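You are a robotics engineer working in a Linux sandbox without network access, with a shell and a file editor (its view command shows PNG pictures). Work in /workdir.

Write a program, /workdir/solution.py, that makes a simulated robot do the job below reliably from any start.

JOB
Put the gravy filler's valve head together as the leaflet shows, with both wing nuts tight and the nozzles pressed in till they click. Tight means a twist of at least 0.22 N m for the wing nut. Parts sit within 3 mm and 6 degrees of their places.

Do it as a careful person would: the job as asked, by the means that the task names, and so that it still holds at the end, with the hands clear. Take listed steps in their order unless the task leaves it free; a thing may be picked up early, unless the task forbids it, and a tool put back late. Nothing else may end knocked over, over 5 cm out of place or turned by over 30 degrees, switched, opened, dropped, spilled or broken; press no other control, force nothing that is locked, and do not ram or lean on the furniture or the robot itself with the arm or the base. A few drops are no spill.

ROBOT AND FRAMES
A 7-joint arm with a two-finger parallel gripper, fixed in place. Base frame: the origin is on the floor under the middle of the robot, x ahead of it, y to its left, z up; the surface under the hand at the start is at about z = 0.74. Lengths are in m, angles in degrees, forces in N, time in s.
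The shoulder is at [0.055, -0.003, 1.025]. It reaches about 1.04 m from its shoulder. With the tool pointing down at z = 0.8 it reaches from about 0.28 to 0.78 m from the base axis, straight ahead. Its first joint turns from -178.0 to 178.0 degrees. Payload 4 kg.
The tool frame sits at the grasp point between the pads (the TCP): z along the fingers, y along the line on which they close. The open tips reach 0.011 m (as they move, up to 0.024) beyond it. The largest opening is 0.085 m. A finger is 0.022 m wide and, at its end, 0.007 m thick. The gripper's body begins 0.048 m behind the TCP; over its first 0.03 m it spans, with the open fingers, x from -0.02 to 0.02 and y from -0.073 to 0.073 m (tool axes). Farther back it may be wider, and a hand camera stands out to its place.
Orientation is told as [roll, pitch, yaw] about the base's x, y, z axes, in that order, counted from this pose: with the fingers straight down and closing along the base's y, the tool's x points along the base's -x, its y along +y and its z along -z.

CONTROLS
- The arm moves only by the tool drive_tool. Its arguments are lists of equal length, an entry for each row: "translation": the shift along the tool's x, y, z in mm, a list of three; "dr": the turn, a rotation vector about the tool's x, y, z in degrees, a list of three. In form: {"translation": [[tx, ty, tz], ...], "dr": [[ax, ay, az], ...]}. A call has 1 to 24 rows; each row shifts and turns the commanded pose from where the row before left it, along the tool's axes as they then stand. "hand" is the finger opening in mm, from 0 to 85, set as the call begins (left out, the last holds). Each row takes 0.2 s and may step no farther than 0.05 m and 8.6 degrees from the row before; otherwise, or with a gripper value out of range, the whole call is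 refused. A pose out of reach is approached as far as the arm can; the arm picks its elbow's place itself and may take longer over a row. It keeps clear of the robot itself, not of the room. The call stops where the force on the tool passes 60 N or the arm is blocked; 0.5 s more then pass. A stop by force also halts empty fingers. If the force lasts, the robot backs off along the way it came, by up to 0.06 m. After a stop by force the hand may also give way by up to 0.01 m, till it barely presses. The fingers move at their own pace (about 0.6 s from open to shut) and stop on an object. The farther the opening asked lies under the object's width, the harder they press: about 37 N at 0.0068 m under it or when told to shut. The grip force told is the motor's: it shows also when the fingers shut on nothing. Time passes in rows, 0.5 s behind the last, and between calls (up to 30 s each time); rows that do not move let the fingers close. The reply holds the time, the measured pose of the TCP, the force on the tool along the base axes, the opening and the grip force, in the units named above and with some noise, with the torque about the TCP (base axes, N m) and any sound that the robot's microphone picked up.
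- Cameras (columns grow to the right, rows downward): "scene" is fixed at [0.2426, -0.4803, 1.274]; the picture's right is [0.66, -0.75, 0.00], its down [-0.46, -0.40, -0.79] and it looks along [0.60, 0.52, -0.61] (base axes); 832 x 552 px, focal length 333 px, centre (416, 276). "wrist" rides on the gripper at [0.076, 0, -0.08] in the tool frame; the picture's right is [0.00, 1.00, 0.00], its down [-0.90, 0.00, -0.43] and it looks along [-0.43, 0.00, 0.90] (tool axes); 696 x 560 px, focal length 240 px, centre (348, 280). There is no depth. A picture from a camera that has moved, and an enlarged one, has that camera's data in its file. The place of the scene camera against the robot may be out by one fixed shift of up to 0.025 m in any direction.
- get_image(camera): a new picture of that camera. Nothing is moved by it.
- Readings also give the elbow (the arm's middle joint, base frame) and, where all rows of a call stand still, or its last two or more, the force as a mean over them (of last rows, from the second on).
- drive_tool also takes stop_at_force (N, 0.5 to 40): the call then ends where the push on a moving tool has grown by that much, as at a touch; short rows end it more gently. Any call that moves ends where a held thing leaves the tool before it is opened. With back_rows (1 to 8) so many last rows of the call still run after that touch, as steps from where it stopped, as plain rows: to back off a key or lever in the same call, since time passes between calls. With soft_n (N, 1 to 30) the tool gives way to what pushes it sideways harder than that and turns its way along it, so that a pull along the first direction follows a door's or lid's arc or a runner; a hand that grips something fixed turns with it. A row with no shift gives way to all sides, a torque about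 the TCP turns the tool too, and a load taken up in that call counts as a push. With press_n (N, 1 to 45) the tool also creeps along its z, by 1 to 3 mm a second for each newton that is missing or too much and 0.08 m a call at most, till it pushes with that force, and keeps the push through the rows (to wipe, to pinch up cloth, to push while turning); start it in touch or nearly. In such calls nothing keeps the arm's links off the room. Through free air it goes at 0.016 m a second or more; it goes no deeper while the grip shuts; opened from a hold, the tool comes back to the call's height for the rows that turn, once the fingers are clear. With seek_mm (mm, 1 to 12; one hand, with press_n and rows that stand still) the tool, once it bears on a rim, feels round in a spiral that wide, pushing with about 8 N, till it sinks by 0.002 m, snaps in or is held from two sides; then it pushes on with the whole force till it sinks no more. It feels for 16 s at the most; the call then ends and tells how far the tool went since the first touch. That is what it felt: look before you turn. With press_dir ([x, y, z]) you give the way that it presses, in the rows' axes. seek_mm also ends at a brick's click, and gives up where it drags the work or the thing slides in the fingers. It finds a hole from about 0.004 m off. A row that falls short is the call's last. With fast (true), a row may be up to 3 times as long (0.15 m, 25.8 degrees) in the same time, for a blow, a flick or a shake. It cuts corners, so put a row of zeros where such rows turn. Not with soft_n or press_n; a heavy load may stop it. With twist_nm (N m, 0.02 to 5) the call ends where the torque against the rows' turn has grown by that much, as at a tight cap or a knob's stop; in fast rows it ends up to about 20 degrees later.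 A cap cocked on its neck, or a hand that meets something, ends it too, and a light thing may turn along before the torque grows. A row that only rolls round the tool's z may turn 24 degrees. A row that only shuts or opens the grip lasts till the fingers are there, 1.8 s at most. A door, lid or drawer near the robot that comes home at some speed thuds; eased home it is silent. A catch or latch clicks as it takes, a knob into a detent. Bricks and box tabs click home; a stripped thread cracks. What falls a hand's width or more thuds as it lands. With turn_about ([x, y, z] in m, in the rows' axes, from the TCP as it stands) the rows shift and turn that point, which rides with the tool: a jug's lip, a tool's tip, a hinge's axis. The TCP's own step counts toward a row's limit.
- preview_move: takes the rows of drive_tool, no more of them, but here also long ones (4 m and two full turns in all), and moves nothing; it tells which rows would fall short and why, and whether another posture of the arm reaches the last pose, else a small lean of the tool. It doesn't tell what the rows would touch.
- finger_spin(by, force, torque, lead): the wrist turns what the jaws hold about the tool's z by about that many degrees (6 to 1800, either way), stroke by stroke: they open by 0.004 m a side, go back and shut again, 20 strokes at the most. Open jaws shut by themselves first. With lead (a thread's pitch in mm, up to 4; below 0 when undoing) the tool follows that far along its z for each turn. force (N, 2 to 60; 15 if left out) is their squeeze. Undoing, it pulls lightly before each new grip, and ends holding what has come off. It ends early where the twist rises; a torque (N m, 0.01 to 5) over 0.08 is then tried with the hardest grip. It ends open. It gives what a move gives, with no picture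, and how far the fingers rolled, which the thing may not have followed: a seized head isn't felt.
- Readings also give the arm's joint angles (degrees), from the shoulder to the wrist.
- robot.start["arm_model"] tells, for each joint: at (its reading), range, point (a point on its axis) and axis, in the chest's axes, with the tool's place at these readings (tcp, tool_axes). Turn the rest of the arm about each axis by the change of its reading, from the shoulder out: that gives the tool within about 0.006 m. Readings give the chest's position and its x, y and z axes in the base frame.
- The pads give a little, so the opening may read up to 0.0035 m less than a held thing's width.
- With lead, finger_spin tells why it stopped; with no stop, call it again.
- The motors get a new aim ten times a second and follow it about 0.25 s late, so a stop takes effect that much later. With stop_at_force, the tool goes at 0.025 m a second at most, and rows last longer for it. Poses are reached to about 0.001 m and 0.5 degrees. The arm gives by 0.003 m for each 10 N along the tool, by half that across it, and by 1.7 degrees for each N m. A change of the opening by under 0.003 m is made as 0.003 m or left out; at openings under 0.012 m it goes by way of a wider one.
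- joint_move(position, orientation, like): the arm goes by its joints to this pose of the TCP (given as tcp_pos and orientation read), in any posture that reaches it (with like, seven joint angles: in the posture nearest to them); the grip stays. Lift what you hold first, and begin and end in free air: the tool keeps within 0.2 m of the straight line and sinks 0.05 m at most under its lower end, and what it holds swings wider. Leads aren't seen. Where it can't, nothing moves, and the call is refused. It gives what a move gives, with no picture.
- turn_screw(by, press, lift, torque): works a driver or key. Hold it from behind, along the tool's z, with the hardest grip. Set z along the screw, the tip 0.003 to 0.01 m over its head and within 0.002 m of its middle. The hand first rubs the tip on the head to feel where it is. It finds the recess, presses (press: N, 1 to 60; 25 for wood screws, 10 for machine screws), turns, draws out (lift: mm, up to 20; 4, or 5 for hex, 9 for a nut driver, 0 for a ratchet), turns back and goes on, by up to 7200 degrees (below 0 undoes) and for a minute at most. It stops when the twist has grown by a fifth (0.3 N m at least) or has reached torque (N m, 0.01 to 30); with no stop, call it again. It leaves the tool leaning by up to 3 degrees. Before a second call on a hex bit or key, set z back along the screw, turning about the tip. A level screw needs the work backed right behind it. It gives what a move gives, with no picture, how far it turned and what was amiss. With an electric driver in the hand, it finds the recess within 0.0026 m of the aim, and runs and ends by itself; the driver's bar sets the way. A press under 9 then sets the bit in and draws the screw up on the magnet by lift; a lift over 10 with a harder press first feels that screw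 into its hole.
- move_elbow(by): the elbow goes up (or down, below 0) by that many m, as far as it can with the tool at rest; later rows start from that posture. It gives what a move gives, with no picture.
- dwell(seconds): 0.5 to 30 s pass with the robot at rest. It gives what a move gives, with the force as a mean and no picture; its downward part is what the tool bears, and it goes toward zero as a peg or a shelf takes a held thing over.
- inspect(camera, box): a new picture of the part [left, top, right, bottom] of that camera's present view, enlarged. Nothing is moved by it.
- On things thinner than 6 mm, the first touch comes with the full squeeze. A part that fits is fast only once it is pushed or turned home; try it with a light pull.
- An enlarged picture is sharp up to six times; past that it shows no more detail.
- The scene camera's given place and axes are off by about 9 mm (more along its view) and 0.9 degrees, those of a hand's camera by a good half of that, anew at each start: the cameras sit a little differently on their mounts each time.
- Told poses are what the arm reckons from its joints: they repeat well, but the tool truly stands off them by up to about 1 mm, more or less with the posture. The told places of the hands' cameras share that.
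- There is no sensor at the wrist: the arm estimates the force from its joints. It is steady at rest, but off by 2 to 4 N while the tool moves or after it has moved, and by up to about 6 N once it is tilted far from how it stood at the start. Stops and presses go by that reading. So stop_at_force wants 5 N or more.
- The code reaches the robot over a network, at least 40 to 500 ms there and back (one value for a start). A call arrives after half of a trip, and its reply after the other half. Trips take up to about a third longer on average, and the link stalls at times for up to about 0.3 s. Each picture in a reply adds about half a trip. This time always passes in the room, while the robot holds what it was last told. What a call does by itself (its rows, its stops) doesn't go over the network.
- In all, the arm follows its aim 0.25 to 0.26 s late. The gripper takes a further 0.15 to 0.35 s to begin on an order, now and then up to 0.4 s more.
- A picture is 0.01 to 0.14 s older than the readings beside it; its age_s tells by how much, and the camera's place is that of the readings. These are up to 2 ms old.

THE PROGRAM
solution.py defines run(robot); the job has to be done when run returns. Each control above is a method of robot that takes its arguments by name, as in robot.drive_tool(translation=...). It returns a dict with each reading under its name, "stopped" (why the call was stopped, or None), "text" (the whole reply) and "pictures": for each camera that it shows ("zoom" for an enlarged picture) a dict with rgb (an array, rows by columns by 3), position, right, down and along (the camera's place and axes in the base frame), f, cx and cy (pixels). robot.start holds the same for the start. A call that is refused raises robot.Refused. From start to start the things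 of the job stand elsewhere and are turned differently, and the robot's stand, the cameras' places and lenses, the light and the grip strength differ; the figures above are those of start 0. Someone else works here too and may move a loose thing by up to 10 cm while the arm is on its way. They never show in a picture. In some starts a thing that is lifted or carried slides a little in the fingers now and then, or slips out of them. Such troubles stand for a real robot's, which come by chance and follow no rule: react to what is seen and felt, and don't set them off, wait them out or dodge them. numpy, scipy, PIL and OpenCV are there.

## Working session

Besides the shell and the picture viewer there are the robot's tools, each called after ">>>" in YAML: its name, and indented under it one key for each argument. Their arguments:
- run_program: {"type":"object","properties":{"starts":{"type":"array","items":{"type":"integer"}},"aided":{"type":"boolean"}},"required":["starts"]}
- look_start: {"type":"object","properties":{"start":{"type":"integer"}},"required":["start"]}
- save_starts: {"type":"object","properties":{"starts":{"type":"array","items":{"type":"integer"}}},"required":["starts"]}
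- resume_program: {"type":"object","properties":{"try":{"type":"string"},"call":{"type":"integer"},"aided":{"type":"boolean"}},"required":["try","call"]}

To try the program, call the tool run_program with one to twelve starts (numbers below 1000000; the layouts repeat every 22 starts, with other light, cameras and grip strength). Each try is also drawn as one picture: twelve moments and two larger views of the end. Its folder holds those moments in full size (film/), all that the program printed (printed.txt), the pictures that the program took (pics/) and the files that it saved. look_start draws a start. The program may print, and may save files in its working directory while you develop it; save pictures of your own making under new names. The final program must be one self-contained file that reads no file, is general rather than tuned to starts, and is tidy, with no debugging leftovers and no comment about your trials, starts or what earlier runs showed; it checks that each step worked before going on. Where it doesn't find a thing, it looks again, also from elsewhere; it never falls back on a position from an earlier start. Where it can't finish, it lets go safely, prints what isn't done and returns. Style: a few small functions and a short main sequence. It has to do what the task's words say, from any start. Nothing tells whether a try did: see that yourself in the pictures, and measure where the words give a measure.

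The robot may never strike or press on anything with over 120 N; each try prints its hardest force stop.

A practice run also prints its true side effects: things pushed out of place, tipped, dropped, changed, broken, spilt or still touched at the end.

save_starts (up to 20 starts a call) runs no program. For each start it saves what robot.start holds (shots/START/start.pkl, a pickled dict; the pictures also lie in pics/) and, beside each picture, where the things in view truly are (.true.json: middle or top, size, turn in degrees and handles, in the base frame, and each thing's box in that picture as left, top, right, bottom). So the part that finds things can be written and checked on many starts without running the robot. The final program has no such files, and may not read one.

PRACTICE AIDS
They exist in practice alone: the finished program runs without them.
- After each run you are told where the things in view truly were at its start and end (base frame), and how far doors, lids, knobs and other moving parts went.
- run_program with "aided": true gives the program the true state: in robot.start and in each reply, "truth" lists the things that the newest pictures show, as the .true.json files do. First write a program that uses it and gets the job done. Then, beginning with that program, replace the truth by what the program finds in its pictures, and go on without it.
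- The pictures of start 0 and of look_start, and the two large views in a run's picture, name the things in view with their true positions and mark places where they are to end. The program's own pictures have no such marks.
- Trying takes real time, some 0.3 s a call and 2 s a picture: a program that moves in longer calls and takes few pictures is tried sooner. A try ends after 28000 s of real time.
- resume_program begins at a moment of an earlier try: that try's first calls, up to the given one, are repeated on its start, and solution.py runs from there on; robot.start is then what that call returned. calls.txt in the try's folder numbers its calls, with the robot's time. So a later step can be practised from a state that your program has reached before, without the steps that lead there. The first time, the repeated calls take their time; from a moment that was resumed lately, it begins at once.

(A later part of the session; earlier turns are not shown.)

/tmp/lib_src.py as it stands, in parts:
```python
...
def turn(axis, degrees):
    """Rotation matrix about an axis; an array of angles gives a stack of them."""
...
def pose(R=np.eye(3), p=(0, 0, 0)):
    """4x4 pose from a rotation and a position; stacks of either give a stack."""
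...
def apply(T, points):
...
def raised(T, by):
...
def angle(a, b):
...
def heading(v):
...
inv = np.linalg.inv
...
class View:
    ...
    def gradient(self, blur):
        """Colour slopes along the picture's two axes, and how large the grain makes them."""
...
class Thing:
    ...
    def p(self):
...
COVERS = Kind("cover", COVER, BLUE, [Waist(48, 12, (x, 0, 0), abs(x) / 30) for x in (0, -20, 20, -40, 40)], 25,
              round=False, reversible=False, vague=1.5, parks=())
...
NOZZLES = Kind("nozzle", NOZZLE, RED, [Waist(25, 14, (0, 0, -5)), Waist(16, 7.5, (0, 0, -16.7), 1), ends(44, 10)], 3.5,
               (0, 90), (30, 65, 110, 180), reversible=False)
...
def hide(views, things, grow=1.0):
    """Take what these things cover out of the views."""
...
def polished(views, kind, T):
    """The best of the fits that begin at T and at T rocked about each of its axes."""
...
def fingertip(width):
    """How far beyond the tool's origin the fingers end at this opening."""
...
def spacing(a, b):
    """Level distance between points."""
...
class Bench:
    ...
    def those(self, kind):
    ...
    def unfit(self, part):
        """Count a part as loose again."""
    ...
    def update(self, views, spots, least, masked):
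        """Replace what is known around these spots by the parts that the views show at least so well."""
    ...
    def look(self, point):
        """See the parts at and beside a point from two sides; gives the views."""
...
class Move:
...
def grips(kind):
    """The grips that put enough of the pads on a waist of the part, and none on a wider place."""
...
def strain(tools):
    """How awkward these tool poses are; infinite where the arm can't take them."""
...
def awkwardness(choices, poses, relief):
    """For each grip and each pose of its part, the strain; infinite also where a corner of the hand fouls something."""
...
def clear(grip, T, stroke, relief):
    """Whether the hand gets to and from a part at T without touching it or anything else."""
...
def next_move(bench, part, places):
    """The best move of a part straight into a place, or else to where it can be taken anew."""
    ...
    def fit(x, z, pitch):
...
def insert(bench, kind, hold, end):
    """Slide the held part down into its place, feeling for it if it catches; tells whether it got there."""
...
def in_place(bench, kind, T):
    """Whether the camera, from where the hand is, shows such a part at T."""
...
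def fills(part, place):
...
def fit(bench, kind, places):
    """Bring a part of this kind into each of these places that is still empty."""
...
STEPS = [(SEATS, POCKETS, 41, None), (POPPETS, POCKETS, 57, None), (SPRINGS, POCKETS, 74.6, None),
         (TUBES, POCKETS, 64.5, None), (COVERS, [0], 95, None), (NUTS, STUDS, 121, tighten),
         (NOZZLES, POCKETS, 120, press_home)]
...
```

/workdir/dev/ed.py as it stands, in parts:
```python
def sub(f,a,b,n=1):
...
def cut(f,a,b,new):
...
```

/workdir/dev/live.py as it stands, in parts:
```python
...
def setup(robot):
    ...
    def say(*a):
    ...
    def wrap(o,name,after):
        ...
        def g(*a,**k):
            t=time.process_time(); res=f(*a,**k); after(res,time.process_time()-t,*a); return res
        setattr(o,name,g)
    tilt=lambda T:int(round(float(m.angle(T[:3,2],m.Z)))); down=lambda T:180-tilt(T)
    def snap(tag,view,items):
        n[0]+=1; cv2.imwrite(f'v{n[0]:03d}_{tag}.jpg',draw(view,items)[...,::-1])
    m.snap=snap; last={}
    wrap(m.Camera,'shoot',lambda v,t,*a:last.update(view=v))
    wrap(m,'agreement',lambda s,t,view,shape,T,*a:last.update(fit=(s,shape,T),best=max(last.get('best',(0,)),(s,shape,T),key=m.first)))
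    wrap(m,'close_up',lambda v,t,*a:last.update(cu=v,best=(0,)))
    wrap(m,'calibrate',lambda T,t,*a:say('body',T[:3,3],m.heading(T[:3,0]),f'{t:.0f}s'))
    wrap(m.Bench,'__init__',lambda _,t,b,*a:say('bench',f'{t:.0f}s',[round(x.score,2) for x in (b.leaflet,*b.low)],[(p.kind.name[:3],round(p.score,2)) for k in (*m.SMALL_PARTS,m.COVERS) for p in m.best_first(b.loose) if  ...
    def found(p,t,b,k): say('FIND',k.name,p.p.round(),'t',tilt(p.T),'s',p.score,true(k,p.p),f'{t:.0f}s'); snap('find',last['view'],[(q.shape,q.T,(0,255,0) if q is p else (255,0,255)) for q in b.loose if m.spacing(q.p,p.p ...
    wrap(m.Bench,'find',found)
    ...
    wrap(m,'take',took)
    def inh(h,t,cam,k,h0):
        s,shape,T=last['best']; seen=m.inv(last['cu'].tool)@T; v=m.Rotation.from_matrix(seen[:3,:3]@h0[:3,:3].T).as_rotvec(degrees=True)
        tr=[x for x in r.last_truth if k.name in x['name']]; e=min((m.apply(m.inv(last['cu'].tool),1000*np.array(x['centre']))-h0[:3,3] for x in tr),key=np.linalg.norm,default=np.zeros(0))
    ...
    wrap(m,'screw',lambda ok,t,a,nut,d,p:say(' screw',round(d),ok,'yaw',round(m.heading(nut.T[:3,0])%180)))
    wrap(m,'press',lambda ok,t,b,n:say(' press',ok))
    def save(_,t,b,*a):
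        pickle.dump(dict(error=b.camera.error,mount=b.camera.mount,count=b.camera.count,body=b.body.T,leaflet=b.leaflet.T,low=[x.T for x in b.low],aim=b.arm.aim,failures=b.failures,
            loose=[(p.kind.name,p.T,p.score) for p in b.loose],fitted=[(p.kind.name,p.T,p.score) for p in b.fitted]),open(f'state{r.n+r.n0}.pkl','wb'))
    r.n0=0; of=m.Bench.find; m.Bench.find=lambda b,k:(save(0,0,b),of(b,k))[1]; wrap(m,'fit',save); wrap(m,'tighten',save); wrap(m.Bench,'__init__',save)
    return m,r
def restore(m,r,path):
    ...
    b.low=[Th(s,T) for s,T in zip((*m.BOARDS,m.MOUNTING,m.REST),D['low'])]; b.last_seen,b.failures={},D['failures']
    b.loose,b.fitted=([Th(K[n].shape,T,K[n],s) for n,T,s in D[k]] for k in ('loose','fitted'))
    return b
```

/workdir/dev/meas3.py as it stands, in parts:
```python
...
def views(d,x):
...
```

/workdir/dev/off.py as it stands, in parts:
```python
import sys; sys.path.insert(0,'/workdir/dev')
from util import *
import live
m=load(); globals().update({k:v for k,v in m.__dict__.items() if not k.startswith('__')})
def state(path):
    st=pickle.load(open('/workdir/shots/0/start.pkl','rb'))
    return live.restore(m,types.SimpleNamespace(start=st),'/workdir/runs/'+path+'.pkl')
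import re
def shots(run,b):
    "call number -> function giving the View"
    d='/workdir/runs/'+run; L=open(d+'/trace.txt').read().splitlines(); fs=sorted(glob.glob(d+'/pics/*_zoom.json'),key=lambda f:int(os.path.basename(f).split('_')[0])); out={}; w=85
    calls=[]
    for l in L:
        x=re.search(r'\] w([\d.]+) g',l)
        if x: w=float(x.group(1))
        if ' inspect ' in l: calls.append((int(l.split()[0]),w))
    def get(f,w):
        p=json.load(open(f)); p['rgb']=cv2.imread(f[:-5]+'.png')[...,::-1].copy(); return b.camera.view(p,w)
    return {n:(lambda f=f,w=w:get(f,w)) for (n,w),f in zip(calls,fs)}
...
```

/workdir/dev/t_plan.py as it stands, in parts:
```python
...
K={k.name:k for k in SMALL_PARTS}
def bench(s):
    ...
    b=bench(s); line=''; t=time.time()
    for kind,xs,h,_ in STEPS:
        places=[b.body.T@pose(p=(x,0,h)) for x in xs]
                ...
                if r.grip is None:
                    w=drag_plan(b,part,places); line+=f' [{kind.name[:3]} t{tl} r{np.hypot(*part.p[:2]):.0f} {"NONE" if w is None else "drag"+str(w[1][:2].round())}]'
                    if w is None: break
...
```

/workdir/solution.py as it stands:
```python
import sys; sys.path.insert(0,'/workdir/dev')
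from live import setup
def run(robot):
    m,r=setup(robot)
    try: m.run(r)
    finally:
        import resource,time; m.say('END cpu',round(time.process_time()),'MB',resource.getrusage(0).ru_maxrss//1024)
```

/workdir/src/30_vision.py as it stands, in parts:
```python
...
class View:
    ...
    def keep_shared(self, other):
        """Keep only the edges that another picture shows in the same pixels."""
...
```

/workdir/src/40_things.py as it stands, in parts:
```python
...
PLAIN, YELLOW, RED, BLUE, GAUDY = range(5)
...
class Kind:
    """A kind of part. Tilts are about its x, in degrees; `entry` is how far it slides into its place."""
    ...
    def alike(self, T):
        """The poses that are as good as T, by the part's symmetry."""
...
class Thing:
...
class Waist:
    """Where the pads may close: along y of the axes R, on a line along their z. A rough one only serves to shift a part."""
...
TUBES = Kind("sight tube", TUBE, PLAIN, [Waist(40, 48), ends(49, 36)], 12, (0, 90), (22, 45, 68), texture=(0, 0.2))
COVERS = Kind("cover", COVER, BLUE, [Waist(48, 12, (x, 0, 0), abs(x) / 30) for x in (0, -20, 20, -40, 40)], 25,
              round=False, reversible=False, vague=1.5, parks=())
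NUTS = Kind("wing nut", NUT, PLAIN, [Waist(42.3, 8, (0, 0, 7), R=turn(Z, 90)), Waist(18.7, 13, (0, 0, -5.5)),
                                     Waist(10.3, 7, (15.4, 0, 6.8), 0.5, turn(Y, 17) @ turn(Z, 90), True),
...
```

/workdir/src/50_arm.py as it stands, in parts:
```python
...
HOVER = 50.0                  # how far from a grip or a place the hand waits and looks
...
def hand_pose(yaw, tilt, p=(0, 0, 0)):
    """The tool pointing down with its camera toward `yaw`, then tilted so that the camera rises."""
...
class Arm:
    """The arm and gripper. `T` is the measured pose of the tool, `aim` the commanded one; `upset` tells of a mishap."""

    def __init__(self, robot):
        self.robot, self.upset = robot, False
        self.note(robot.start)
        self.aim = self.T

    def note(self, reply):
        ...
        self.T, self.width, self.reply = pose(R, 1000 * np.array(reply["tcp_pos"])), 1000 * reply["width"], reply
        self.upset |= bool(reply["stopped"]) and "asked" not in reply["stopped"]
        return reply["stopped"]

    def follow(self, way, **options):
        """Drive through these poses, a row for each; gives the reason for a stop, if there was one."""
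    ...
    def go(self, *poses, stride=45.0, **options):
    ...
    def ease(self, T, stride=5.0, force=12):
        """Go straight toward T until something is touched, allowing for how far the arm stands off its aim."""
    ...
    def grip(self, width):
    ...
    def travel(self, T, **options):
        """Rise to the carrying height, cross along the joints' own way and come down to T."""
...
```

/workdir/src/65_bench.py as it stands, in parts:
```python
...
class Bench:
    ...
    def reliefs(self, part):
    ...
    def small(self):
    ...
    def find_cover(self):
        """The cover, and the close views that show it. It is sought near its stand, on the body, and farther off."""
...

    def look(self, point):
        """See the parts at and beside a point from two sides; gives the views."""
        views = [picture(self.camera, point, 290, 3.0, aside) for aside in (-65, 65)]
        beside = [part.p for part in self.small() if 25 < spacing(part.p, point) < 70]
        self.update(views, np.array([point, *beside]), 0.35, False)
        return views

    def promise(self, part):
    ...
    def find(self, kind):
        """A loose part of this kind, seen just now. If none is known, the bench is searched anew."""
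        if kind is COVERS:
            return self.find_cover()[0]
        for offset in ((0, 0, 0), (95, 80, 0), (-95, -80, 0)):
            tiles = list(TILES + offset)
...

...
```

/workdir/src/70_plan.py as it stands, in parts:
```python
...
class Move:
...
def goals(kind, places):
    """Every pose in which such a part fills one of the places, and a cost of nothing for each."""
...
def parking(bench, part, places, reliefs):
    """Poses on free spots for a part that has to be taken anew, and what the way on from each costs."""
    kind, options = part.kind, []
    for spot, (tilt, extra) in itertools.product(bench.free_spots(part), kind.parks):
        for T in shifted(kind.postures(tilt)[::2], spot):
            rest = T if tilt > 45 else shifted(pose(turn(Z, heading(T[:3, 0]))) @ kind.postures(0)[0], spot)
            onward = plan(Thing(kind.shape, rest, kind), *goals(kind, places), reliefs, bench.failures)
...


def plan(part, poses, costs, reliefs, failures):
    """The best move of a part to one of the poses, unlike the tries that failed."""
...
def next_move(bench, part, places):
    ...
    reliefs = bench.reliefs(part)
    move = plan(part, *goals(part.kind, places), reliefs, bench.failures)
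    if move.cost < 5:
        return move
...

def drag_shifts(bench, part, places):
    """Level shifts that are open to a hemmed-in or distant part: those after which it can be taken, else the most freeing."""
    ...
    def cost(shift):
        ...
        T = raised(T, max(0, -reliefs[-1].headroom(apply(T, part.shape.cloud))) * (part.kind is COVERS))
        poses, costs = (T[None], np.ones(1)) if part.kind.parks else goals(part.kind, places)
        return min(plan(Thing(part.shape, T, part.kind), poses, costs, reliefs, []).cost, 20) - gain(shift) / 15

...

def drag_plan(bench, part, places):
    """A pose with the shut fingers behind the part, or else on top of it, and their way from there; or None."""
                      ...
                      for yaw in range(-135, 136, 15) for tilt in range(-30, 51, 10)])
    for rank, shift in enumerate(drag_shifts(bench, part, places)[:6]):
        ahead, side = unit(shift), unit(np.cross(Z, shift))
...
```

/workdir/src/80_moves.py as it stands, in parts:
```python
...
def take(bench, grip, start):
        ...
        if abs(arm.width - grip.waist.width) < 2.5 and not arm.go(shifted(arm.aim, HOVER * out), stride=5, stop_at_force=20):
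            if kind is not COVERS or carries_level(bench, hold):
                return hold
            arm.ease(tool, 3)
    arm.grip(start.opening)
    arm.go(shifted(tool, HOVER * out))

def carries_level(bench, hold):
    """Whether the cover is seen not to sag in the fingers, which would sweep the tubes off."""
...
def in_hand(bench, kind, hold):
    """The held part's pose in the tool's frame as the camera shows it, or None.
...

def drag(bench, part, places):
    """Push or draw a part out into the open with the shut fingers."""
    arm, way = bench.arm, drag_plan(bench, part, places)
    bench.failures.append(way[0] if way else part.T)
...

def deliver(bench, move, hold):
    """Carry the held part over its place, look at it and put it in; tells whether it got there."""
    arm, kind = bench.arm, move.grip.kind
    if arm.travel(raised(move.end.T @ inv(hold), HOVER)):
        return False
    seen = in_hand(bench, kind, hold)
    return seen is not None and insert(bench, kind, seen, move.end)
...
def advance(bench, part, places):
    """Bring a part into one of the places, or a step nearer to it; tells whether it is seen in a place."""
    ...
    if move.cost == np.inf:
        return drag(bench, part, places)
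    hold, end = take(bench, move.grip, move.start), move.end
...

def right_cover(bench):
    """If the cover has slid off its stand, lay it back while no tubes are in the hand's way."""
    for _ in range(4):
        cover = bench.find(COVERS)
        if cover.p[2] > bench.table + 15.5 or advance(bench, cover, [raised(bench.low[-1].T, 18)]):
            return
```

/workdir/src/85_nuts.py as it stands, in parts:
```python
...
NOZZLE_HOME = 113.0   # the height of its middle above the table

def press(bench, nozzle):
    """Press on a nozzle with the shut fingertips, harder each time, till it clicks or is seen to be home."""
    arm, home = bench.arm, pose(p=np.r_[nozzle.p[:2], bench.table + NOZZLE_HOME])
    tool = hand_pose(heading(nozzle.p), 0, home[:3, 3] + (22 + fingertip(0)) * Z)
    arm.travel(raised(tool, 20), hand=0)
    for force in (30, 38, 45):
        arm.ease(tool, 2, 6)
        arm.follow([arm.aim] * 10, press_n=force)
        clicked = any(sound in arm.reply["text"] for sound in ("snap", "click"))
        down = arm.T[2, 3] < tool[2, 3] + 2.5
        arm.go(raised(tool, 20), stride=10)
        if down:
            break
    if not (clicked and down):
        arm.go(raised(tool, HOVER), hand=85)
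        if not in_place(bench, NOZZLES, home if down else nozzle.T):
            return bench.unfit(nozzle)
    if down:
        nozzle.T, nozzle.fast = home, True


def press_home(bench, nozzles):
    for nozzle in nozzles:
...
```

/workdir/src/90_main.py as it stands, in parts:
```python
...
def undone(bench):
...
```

```bash
cd /workdir; for s in 34 46 30 31 39 29 44; do echo $s $(grep -c "snap" runs/023_start$s/trace.txt); done; grep -h -B2 -A1 "press_n': [34]" runs/023_start{44,34,39}/trace.txt | grep -A3 -B2 "press_n" | grep -E "press_n|snap" | cut -c1-200; grep -h snap runs/023_*/trace.txt | grep -v press_n | cut -c1-250
```

```text
34 3
46 3
30 3
31 3
39 3
29 3
44 3
1113 w3407 t2226 drive_tool {'translation': 10, 'press_n': 30} p[551.7, 55.7, 898.6] o[-0.2, 0.2, -174.1] F[-7.4, -1.5, 29.7] M[0.47, -0.02, 0.27] w0.0 g23.8 q[-5, 35, -17, 89, 11, 58, -10] heard: sna
1118 w3428 t2235 drive_tool {'translation': 10, 'press_n': 30} p[550.8, -0.5, 898.7] o[0.2, 0.5, 179.8] F[-6.9, -1.7, 31.0] M[0.62, 0.22, 0.33] w0.0 g24.3 q[-9, 34, -14, 90, 10, 57, -8] heard: snap
1123 w3451 t2244 drive_tool {'translation': 10, 'press_n': 30} p[550.1, -56.9, 899.1] o[-0.1, -0.2, 174.3] F[-8.3, 0.1, 29.7] M[0.44, 0.21, 0.36] w0.0 g23.7 q[-14, 34, -12, 89, 8, 58, -6] heard: snap
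1051 w3180 t1983 drive_tool {'translation': 10, 'press_n': 30} p[256.4, -551.1, 898.7] o[0.1, 0.5, 115.0] F[-3.9, 8.0, 29.2] M[0.15, -0.06, -0.01] w0.0 g17.2 q[-87, 49, -35, 67, 27, 71, -12] heard: sn
1056 w3204 t1992 drive_tool {'translation': 10, 'press_n': 30} p[201.1, -551.7, 898.9] o[0.1, 0.3, 109.8] F[-1.3, 6.8, 30.1] M[0.09, 0.12, 0.0] w0.0 g17.1 q[-92, 46, -33, 71, 25, 69, -12] heard: snap
1061 w3225 t2001 drive_tool {'translation': 10, 'press_n': 30} p[144.1, -551.3, 898.8] o[0.1, 0.6, 105.1] F[-2.6, 8.0, 30.5] M[0.14, 0.11, -0.01] w0.0 g16.8 q[-98, 44, -31, 75, 24, 67, -10] heard: sna
1127 w3343 t2083 drive_tool {'translation': 10, 'press_n': 30} p[554.9, 156.5, 903.5] o[0.1, 1.3, -164.3] F[-1.5, 0.0, 29.6] M[-0.34, 0.18, -0.03] w0.0 g15.0 q[19, 35, 2, 85, -1, 59, -1] 
1130 w3367 t2088 drive_tool {'translation': 10, 'press_n': 38} p[552.1, 157.5, 900.6] o[0.0, 0.5, -164.3] F[-9.9, -1.3, 38.5] M[-0.29, 0.21, -0.01] w0.0 g14.6 q[19, 35, 2, 85, -1, 59, -1] 
1131 w3371 t2089 drive_tool {'translation': 2} p[549.5, 156.6, 899.3] o[-0.2, -0.6, -164.2] F[-1.0, 2.2, 5.9] M[0.32, 0.24, 0.04] w0.0 g15.1 q[19, 36, 2, 84, -2, 60, 0] heard: snap
1138 w3398 t2100 drive_tool {'translation': 10, 'press_n': 30} p[550.3, 98.7, 899.2] o[0.2, 0.0, -169.7] F[-9.4, -0.8, 30.9] M[-0.02, 0.38, 0.05] w0.0 g14.9 q[14, 34, 3, 88, -2, 58, 1] heard: snap
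1143 w3423 t2108 drive_tool {'translation': 10, 'press_n': 30} p[555.3, 44.5, 902.9] o[-0.1, 1.3, -175.3] F[-1.5, 2.7, 30.3] M[-0.26, 0.17, 0.06] w0.0 g14.9 q[8, 32, 5, 90, -3, 56, 2] 
1145 w3433 t2110 drive_tool {'translation': 3, 'stop_at_force': 6} p[549.5, 43.6, 900.3] o[0.2, -0.5, -175.3] F[-1.3, -0.1, 3.6] M[0.09, -0.11, -0.01] w0.0 g15.0 q[8, 33, 5, 90, -3, 58, 2] heard: snap
1146 w3442 t2113 drive_tool {'translation': 10, 'press_n': 38} p[549.8, 43.5, 898.8] o[0.1, -0.1, -175.3] F[-12.1, -1.3, 37.6] M[0.16, 0.23, -0.15] w0.0 g15.0 q[8, 33, 5, 90, -3, 58, 2] 
1131 w3371 t2089 drive_tool {'translation': 2} p[549.5, 156.6, 899.3] o[-0.2, -0.6, -164.2] F[-1.0, 2.2, 5.9] M[0.32, 0.24, 0.04] w0.0 g15.1 q[19, 36, 2, 84, -2, 60, 0] heard: snap
1145 w3433 t2110 drive_tool {'translation': 3, 'stop_at_force': 6} p[549.5, 43.6, 900.3] o[0.2, -0.5, -175.3] F[-1.3, -0.1, 3.6] M[0.09, -0.11, -0.01] w0.0 g15.0 q[8, 33, 5, 90, -3, 58, 2] heard: snap
```

```bash
cd /workdir; python - <<'EOF'
exec(open('dev/ed.py').read())
sub('src/50_arm.py','''    """The arm and gripper. `T` is the measured pose of the tool, `aim` the commanded one; `upset` tells of a mishap."""

    def __init__(self, robot):
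        self.robot, self.upset = robot, False
''','''    """The arm and gripper: the tool's measured pose `T`, the commanded `aim`, the clicks heard and whether anything went amiss."""

    def __init__(self, robot):
        self.robot, self.clicks, self.upset = robot, 0, False
''')
sub('src/50_arm.py','''        self.upset |=''','''        self.clicks += "snap" in reply["text"] or "click" in reply["text"]
        self.upset |=''')
cut('src/85_nuts.py','def press(bench','def press_home','''def press(bench, nozzle):
    """Press on a nozzle with the shut fingertips, harder each time, till it clicks or is seen to be home."""
    arm, home = bench.arm, pose(p=np.r_[nozzle.p[:2], bench.table + NOZZLE_HOME])
    tool = hand_pose(heading(nozzle.p), 0, home[:3, 3] + (22 + fingertip(0)) * Z)
    arm.travel(raised(tool, 20), hand=0)
    clicks = arm.clicks
    for force in (30, 38, 45):
        arm.ease(tool, 2, 6)
        arm.follow([arm.aim] * 10, press_n=force)
        down = arm.T[2, 3] < tool[2, 3] + 2.5
        arm.go(raised(tool, 20), stride=10)
        if down and arm.clicks > clicks:
            break
    else:
        arm.go(raised(tool, HOVER), hand=85)
        if not in_place(bench, NOZZLES, home if down else nozzle.T):
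            return bench.unfit(nozzle)
    if down:
        nozzle.T, nozzle.fast = home, True


''')
sub('dev/live.py','''    def inh(h,t,cam,k,h0):
        s,shape,T=last['best'];''','''    def inh(h,t,cam,k,h0):
        s,shape,T=last['best']; say('   scores first',last.get('single'),'nominal',last['all'][0],'best',s); pickle.dump((h0,k.name),open(f'hold{r.n}.pkl','wb'));''')
sub('dev/live.py','''    wrap(m,'agreement',lambda s,t,view,shape,T,*a:last.update(fit=(s,shape,T),best=max(last.get('best',(0,)),(s,shape,T),key=m.first)))
    wrap(m,'close_up',lambda v,t,*a:last.update(cu=v,best=(0,)))''','''    wrap(m,'agreement',lambda s,t,view,shape,T,*a:last.update(fit=(s,shape,T),all=last.get('all',[])[:3]+[s],best=max(last.get('best',(0,)),(s,shape,T),key=m.first)))
    wrap(m,'close_up',lambda v,t,*a:last.update(prev=last.get('cu'),single=last.get('fit',[0])[0],cu=v,best=(0,),all=[]))
    wrap(m.View,'keep_shared',lambda _,t,v,o:last.update(cu=v))
    wrap(m,'review',lambda _,t,b:say(' REVIEWED',len(b.fitted)))''')
sub('dev/live.py',"fitted=[(p.kind.name,p.T,p.score) for p in b.fitted]","fitted=[(p.kind.name,p.T,p.score,p.fast) for p in b.fitted]")
sub('dev/live.py',"([Th(K[n].shape,T,K[n],s) for n,T,s in D[k]]","([Th(K[n].shape,T,K[n],*s) for n,T,*s in D[k]]")
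sub('dev/live.py',"wrap(m,'fit',save); wrap(m,'tighten',save); ","wrap(m,'run_down',save); ")
sub('dev/live.py',"wrap(m,'press',lambda ok,t,b,n:say(' press',ok))","wrap(m,'press',lambda ok,t,b,n:say(' press',n.fast,b.arm.clicks))")
open('dev/probe.py','w').write('''import sys; sys.path.insert(0,'/workdir/dev')
from live import setup
import numpy as np
def run(robot):
    m,r=setup(robot); m.SURE=1.0; fit=m.fit
    def probe(b,kind,places):
        n=len(b.fitted); fit(b,kind,places)
        if len(b.fitted)>n and len(b.those(kind))==(1 if kind is m.COVERS else 2):
            part=b.fitted[-1]; m.say('PROBE',kind.name)
            b.arm.travel(m.hand_pose(m.heading(part.p),0,np.r_[part.p[:2],m.CARRY]),hand=85); m.in_place(b,kind,part.T)
            if kind is not m.COVERS:
                loose=list(b.loose); b.unfit(part); b.look(part.p)
                m.say('  relook',[(q.kind.name,round(q.score,2),m.fills(q,part.T),(q.p-part.p).round(1).tolist()) for q in b.loose if m.spacing(q.p,part.p)<30]); b.loose=loose; b.fitted.append(part)
    m.fit=probe
    try: m.run(r)
    finally:
        import resource,time; m.say('END cpu',round(time.process_time()),'MB',resource.getrusage(0).ru_maxrss//1024)
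''')
sub('dev/t_plan.py','for kind,xs,h,_ in STEPS:','for kind,xs,h in [(x.kind,x.xs,x.height) for x in LEAFLET_STEPS]:')
EOF
cp dev/probe.py solution.py; cat > /tmp/a.py <<'EOF'
import sys; sys.path.insert(0,'/workdir/dev')
from off import *
b=state('023_start36/state115'); b.fitted=[]; run='023_start36'; S=shots(run,b)
v=[S[532](),S[535]()] if 532 in S else None; ks=[k for k in sorted(S) if k<=535][-2:]; v=[S[k]() for k in ks]; hide(v,[b.body])
c=[p for p in b.loose if p.kind is COVERS][0]; c.T=polished(v,COVERS,c.T); print(angle(c.T[:3,2],Z))
b.low[-1].T=b.body.T@pose(turn(Z,22),(22,150,0))
mv=next_move(b,c,[raised(b.low[-1].T,18)]); print(mv.cost,mv.grip and (mv.grip.waist.middle,mv.grip.G[:3,3],mv.start.opening,mv.start.cost,mv.end.cost))
print([(p.kind.name,apply(inv(b.body.T),p.p).round(),round(p.score,2)) for p in b.loose if spacing(p.p,c.p)<170 and p.score>0.3])
v=S[118](); v.keep_shared(S[121]()); print(v.gradient(1.0)[0].shape,v.gradient(1.0)[0].dtype,[s.kind.name for s in undone(b)])
EOF
OMP_NUM_THREADS=1 python /tmp/a.py; python -m pyflakes /tmp/lib_src.py 2>&1 | head
```

```text
18.92004061230487
inf None
[('cover', array([16., 75., 13.]), 0.61), ('spring', array([  0., -57.,  12.]), 0.53), ('sight tube', array([ 65., 182.,  21.]), 0.45), ('sight tube', array([ 64., 129.,  21.]), 0.33), ('sight tube', array([-119.,  136.,   20.]), 0.52), ('sight tube', array([-43., 160.,  20.]), 0.35), ('sight tube', array([-25., 114.,  20.]), 0.34)]
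(560, 696, 3) float32 ['valve seat', 'poppet', 'spring', 'sight tube', 'cover', 'wing nut', 'nozzle']
python3.13: No module named pyflakes
```

```bash
cd /workdir; cat >> /tmp/a.py <<'EOF'
b.loose=[p for p in b.loose if not(p.kind is TUBES and -100<apply(inv(b.body.T),p.p)[0]<100 and spacing(p.p,c.p)<170)]
mv=next_move(b,c,[raised(b.low[-1].T,18)]); print(mv.cost,mv.grip and (mv.grip.waist.middle,mv.grip.G[:3,3],mv.start.opening,mv.start.cost,mv.end.cost))
ch=grips(COVERS); src=COVERS.alike(c.T); R=b.reliefs(c); pk=awkwardness(ch,src,R[-1]); print(len(ch),(pk<np.inf).sum(), (strain(src@np.array([g.G for g in ch])[:,None])<np.inf).sum())
ok=[(g.waist.middle,g.G[:3,3].round(),round(angle(-g.G[:3,2],Z))) for g,row in zip(ch,pk) for T,x in zip(src,row) if x<np.inf and clear(g,T,2,R[-1])]; print(len(ok),ok[:10])
EOF
OMP_NUM_THREADS=1 python /tmp/a.py | tail -3
```

```text
inf None
4310 0 7892
0 []
```

```bash
cd /workdir; python - <<'EOF'
exec(open('dev/ed.py').read())
cut('src/40_things.py','COVERS = Kind','NUTS = Kind','''COVERS = Kind("cover", COVER, BLUE, [Waist(width, length, (x, 0, 0), abs(x) / 30 + abs(roll) / 7, turn(X, roll), roll != 0)
                                     for width, length, roll in ((48, 12, 0), (49.4, 7, 14), (49.4, 7, -14))
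                                     for x in (0, -20, 20, -40, 40)], 25, round=False, reversible=False, vague=1.5)
''')
sub('src/70_plan.py','''    kind, options = part.kind, []
''','''    kind, options = part.kind, []
    if kind is COVERS:
        return kind.alike(raised(bench.low[-1].T, 18)), np.full(2, 3.0)
''')
sub('src/70_plan.py','''"""Poses on free spots for a part that has to be taken anew, and what the way on from each costs."""''','''"""Poses on free spots or on its stand for a part that has to be taken anew, and what the way on from each costs."""''')
sub('src/70_plan.py','''    move = plan(part, *goals(part.kind, places), reliefs, bench.failures)
    if move.cost < 5''','''    move = plan(part, *goals(part.kind, places), reliefs, bench.failures) if places else Move()
    if move.cost < 5''')
sub('src/70_plan.py','def drag_shifts(bench, part, places):','def drag_shifts(bench, part):')
sub('src/70_plan.py','''        poses, costs = (T[None], np.ones(1)) if part.kind.parks else goals(part.kind, places)
        return min(plan(Thing(part.shape, T, part.kind), poses, costs, reliefs, []).cost, 20)''','''        return min(plan(Thing(part.shape, T, part.kind), T[None], np.ones(1), reliefs, []).cost, 20)''')
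sub('src/70_plan.py','def drag_plan(bench, part, places):','def drag_plan(bench, part):')
sub('src/70_plan.py','drag_shifts(bench, part, places)[:6]','drag_shifts(bench, part)[:6]')
sub('src/80_moves.py','def drag(bench, part, places):','def drag(bench, part):')
sub('src/80_moves.py','drag_plan(bench, part, places)','drag_plan(bench, part)')
sub('src/80_moves.py','return drag(bench, part, places)','return drag(bench, part)')
sub('dev/t_plan.py','drag_plan(b,part,places)','drag_plan(b,part)')
sub('src/80_moves.py','''            if kind is not COVERS or carries_level(bench, hold):
                return hold
            arm.ease(tool, 3)
''','''            return hold
''')
cut('src/80_moves.py','def carries_level','SURE =','')
sub('src/80_moves.py','''def deliver(bench, move, hold):''','''def sags(bench, hold):
    """Whether the held cover hangs askew in the fingers, so that it could sweep the tubes off."""
    seen = in_hand(bench, COVERS, hold)
    return seen is None or angle(seen[:3, 0], hold[:3, 0]) > 10


def deliver(bench, move, hold):''')
sub('src/80_moves.py','''    if arm.travel(raised(move.end.T @ inv(hold), HOVER)):
        return False
    seen''','''    if kind is COVERS and sags(bench, hold) or arm.travel(raised(move.end.T @ inv(hold), HOVER)):
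        return False
    seen''')
cut('src/80_moves.py','def right_cover',None,'''def right_cover(bench):
    """If the cover has slid off its stand, lay it back while no tubes are in the hand's way."""
    for _ in range(5):
        cover = bench.find(COVERS)
        if cover.p[2] > bench.table + 15.5:
            return
        advance(bench, cover, [])
''')
sub('src/65_bench.py','''            return self.find_cover()[0]
''','''            cover, views = self.find_cover()
            self.update(views, self.beside(cover.p, 110), 0.35, False)
            return cover
''')
sub('src/65_bench.py','''        beside = [part.p for part in self.small() if 25 < spacing(part.p, point) < 70]
        self.update(views, np.array([point, *beside]), 0.35, False)
        return views
''','''        self.update(views, self.beside(point, 70), 0.35, False)
''')
sub('src/65_bench.py','''"""See the parts at and beside a point from two sides; gives the views."""''','''"""See the parts at and beside a point from two sides."""''')
sub('src/65_bench.py','''    def look(self, point):''','''    def beside(self, point, reach):
        """A point, and the middles of the loose parts near it."""
        return np.array([point, *(part.p for part in self.small() if 25 < spacing(part.p, point) < reach)])

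    def look(self, point):''')
EOF
cat > /tmp/a.py <<'EOF'
import sys; sys.path.insert(0,'/workdir/dev')
from off import *
b=state('023_start36/state115'); b.fitted=[]; run='023_start36'; S=shots(run,b)
ks=[k for k in sorted(S) if k<=43][-2:]; v=[S[k]() for k in ks]; hide(v,[b.body])
c=[p for p in b.loose if p.kind is COVERS][0]; c.T=polished(v,COVERS,c.T); print(angle(c.T[:3,2],Z))
b.low[-1].T=b.body.T@pose(turn(Z,22),(22,150,0)); t=time.time()
b.update(v,b.beside(c.p,110),0.35,False); print(time.time()-t,[(p.kind.name,apply(inv(b.body.T),p.p).round(),round(p.score,2)) for p in b.loose if spacing(p.p,c.p)<170 and p.score>0.3])
mv=next_move(b,c,[]); print(len(grips(COVERS)),time.time()-t,mv.cost,mv.grip and (mv.grip.waist.middle,mv.grip.G[:3,3],mv.start.opening,mv.start.cost,mv.end.cost))
b.loose=[p for p in b.loose if not(p.kind is TUBES and -100<apply(inv(b.body.T),p.p)[0]<100 and spacing(p.p,c.p)<170)]
mv=next_move(b,c,[]); print(mv.cost,mv.grip and (mv.grip.waist.middle,mv.grip.G[:3,3],mv.start.opening,mv.start.cost,mv.end.cost))
T=mv.start.T@mv.grip.G; print((inv(b.body.T)@T).round(2))
EOF
OMP_NUM_THREADS=1 python /tmp/a.py
```

```text
17.837783467274974
5.919914960861206 [('cover', array([16., 75., 13.]), 0.61), ('spring', array([  0., -57.,  12.]), 0.53), ('sight tube', array([ 65., 182.,  21.]), 0.45), ('sight tube', array([-119.,  136.,   20.]), 0.52)]
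18630 10.311502456665039 10.046188562077615 ((20, 0, 0), array([28.5 ,  3.78, 15.14]), 53.4, np.float64(6.678144117633171), np.float64(3.3680444444444446))
10.046188562077615 ((20, 0, 0), array([28.5 ,  3.78, 15.14]), 53.4, np.float64(6.678144117633171), np.float64(3.3680444444444446))
[[ 1.    0.03  0.   44.18]
 [ 0.03 -1.    0.07 74.58]
 [ 0.   -0.07 -1.   29.04]
 [ 0.    0.    0.    1.  ]]
```

```bash
cd /workdir; awk '{print $3}' /tmp/mem.log | sort -n | tail -3; grep -h END runs/023_*/log.txt; cat solution.py | head -5
```

```text
2461
2508
2533
c1494 END cpu 463 MB 345
c1024 END cpu 188 MB 354
c1051 END cpu 211 MB 353
c1278 END cpu 392 MB 353
c1064 END cpu 220 MB 345
c801 END cpu 229 MB 354
c1152 END cpu 232 MB 345
c1168 END cpu 188 MB 354
c1126 END cpu 223 MB 356
c1004 END cpu 212 MB 345
import sys; sys.path.insert(0,'/workdir/dev')
from live import setup
import numpy as np
def run(robot):
    m,r=setup(robot); m.SURE=1.0; fit=m.fit
```

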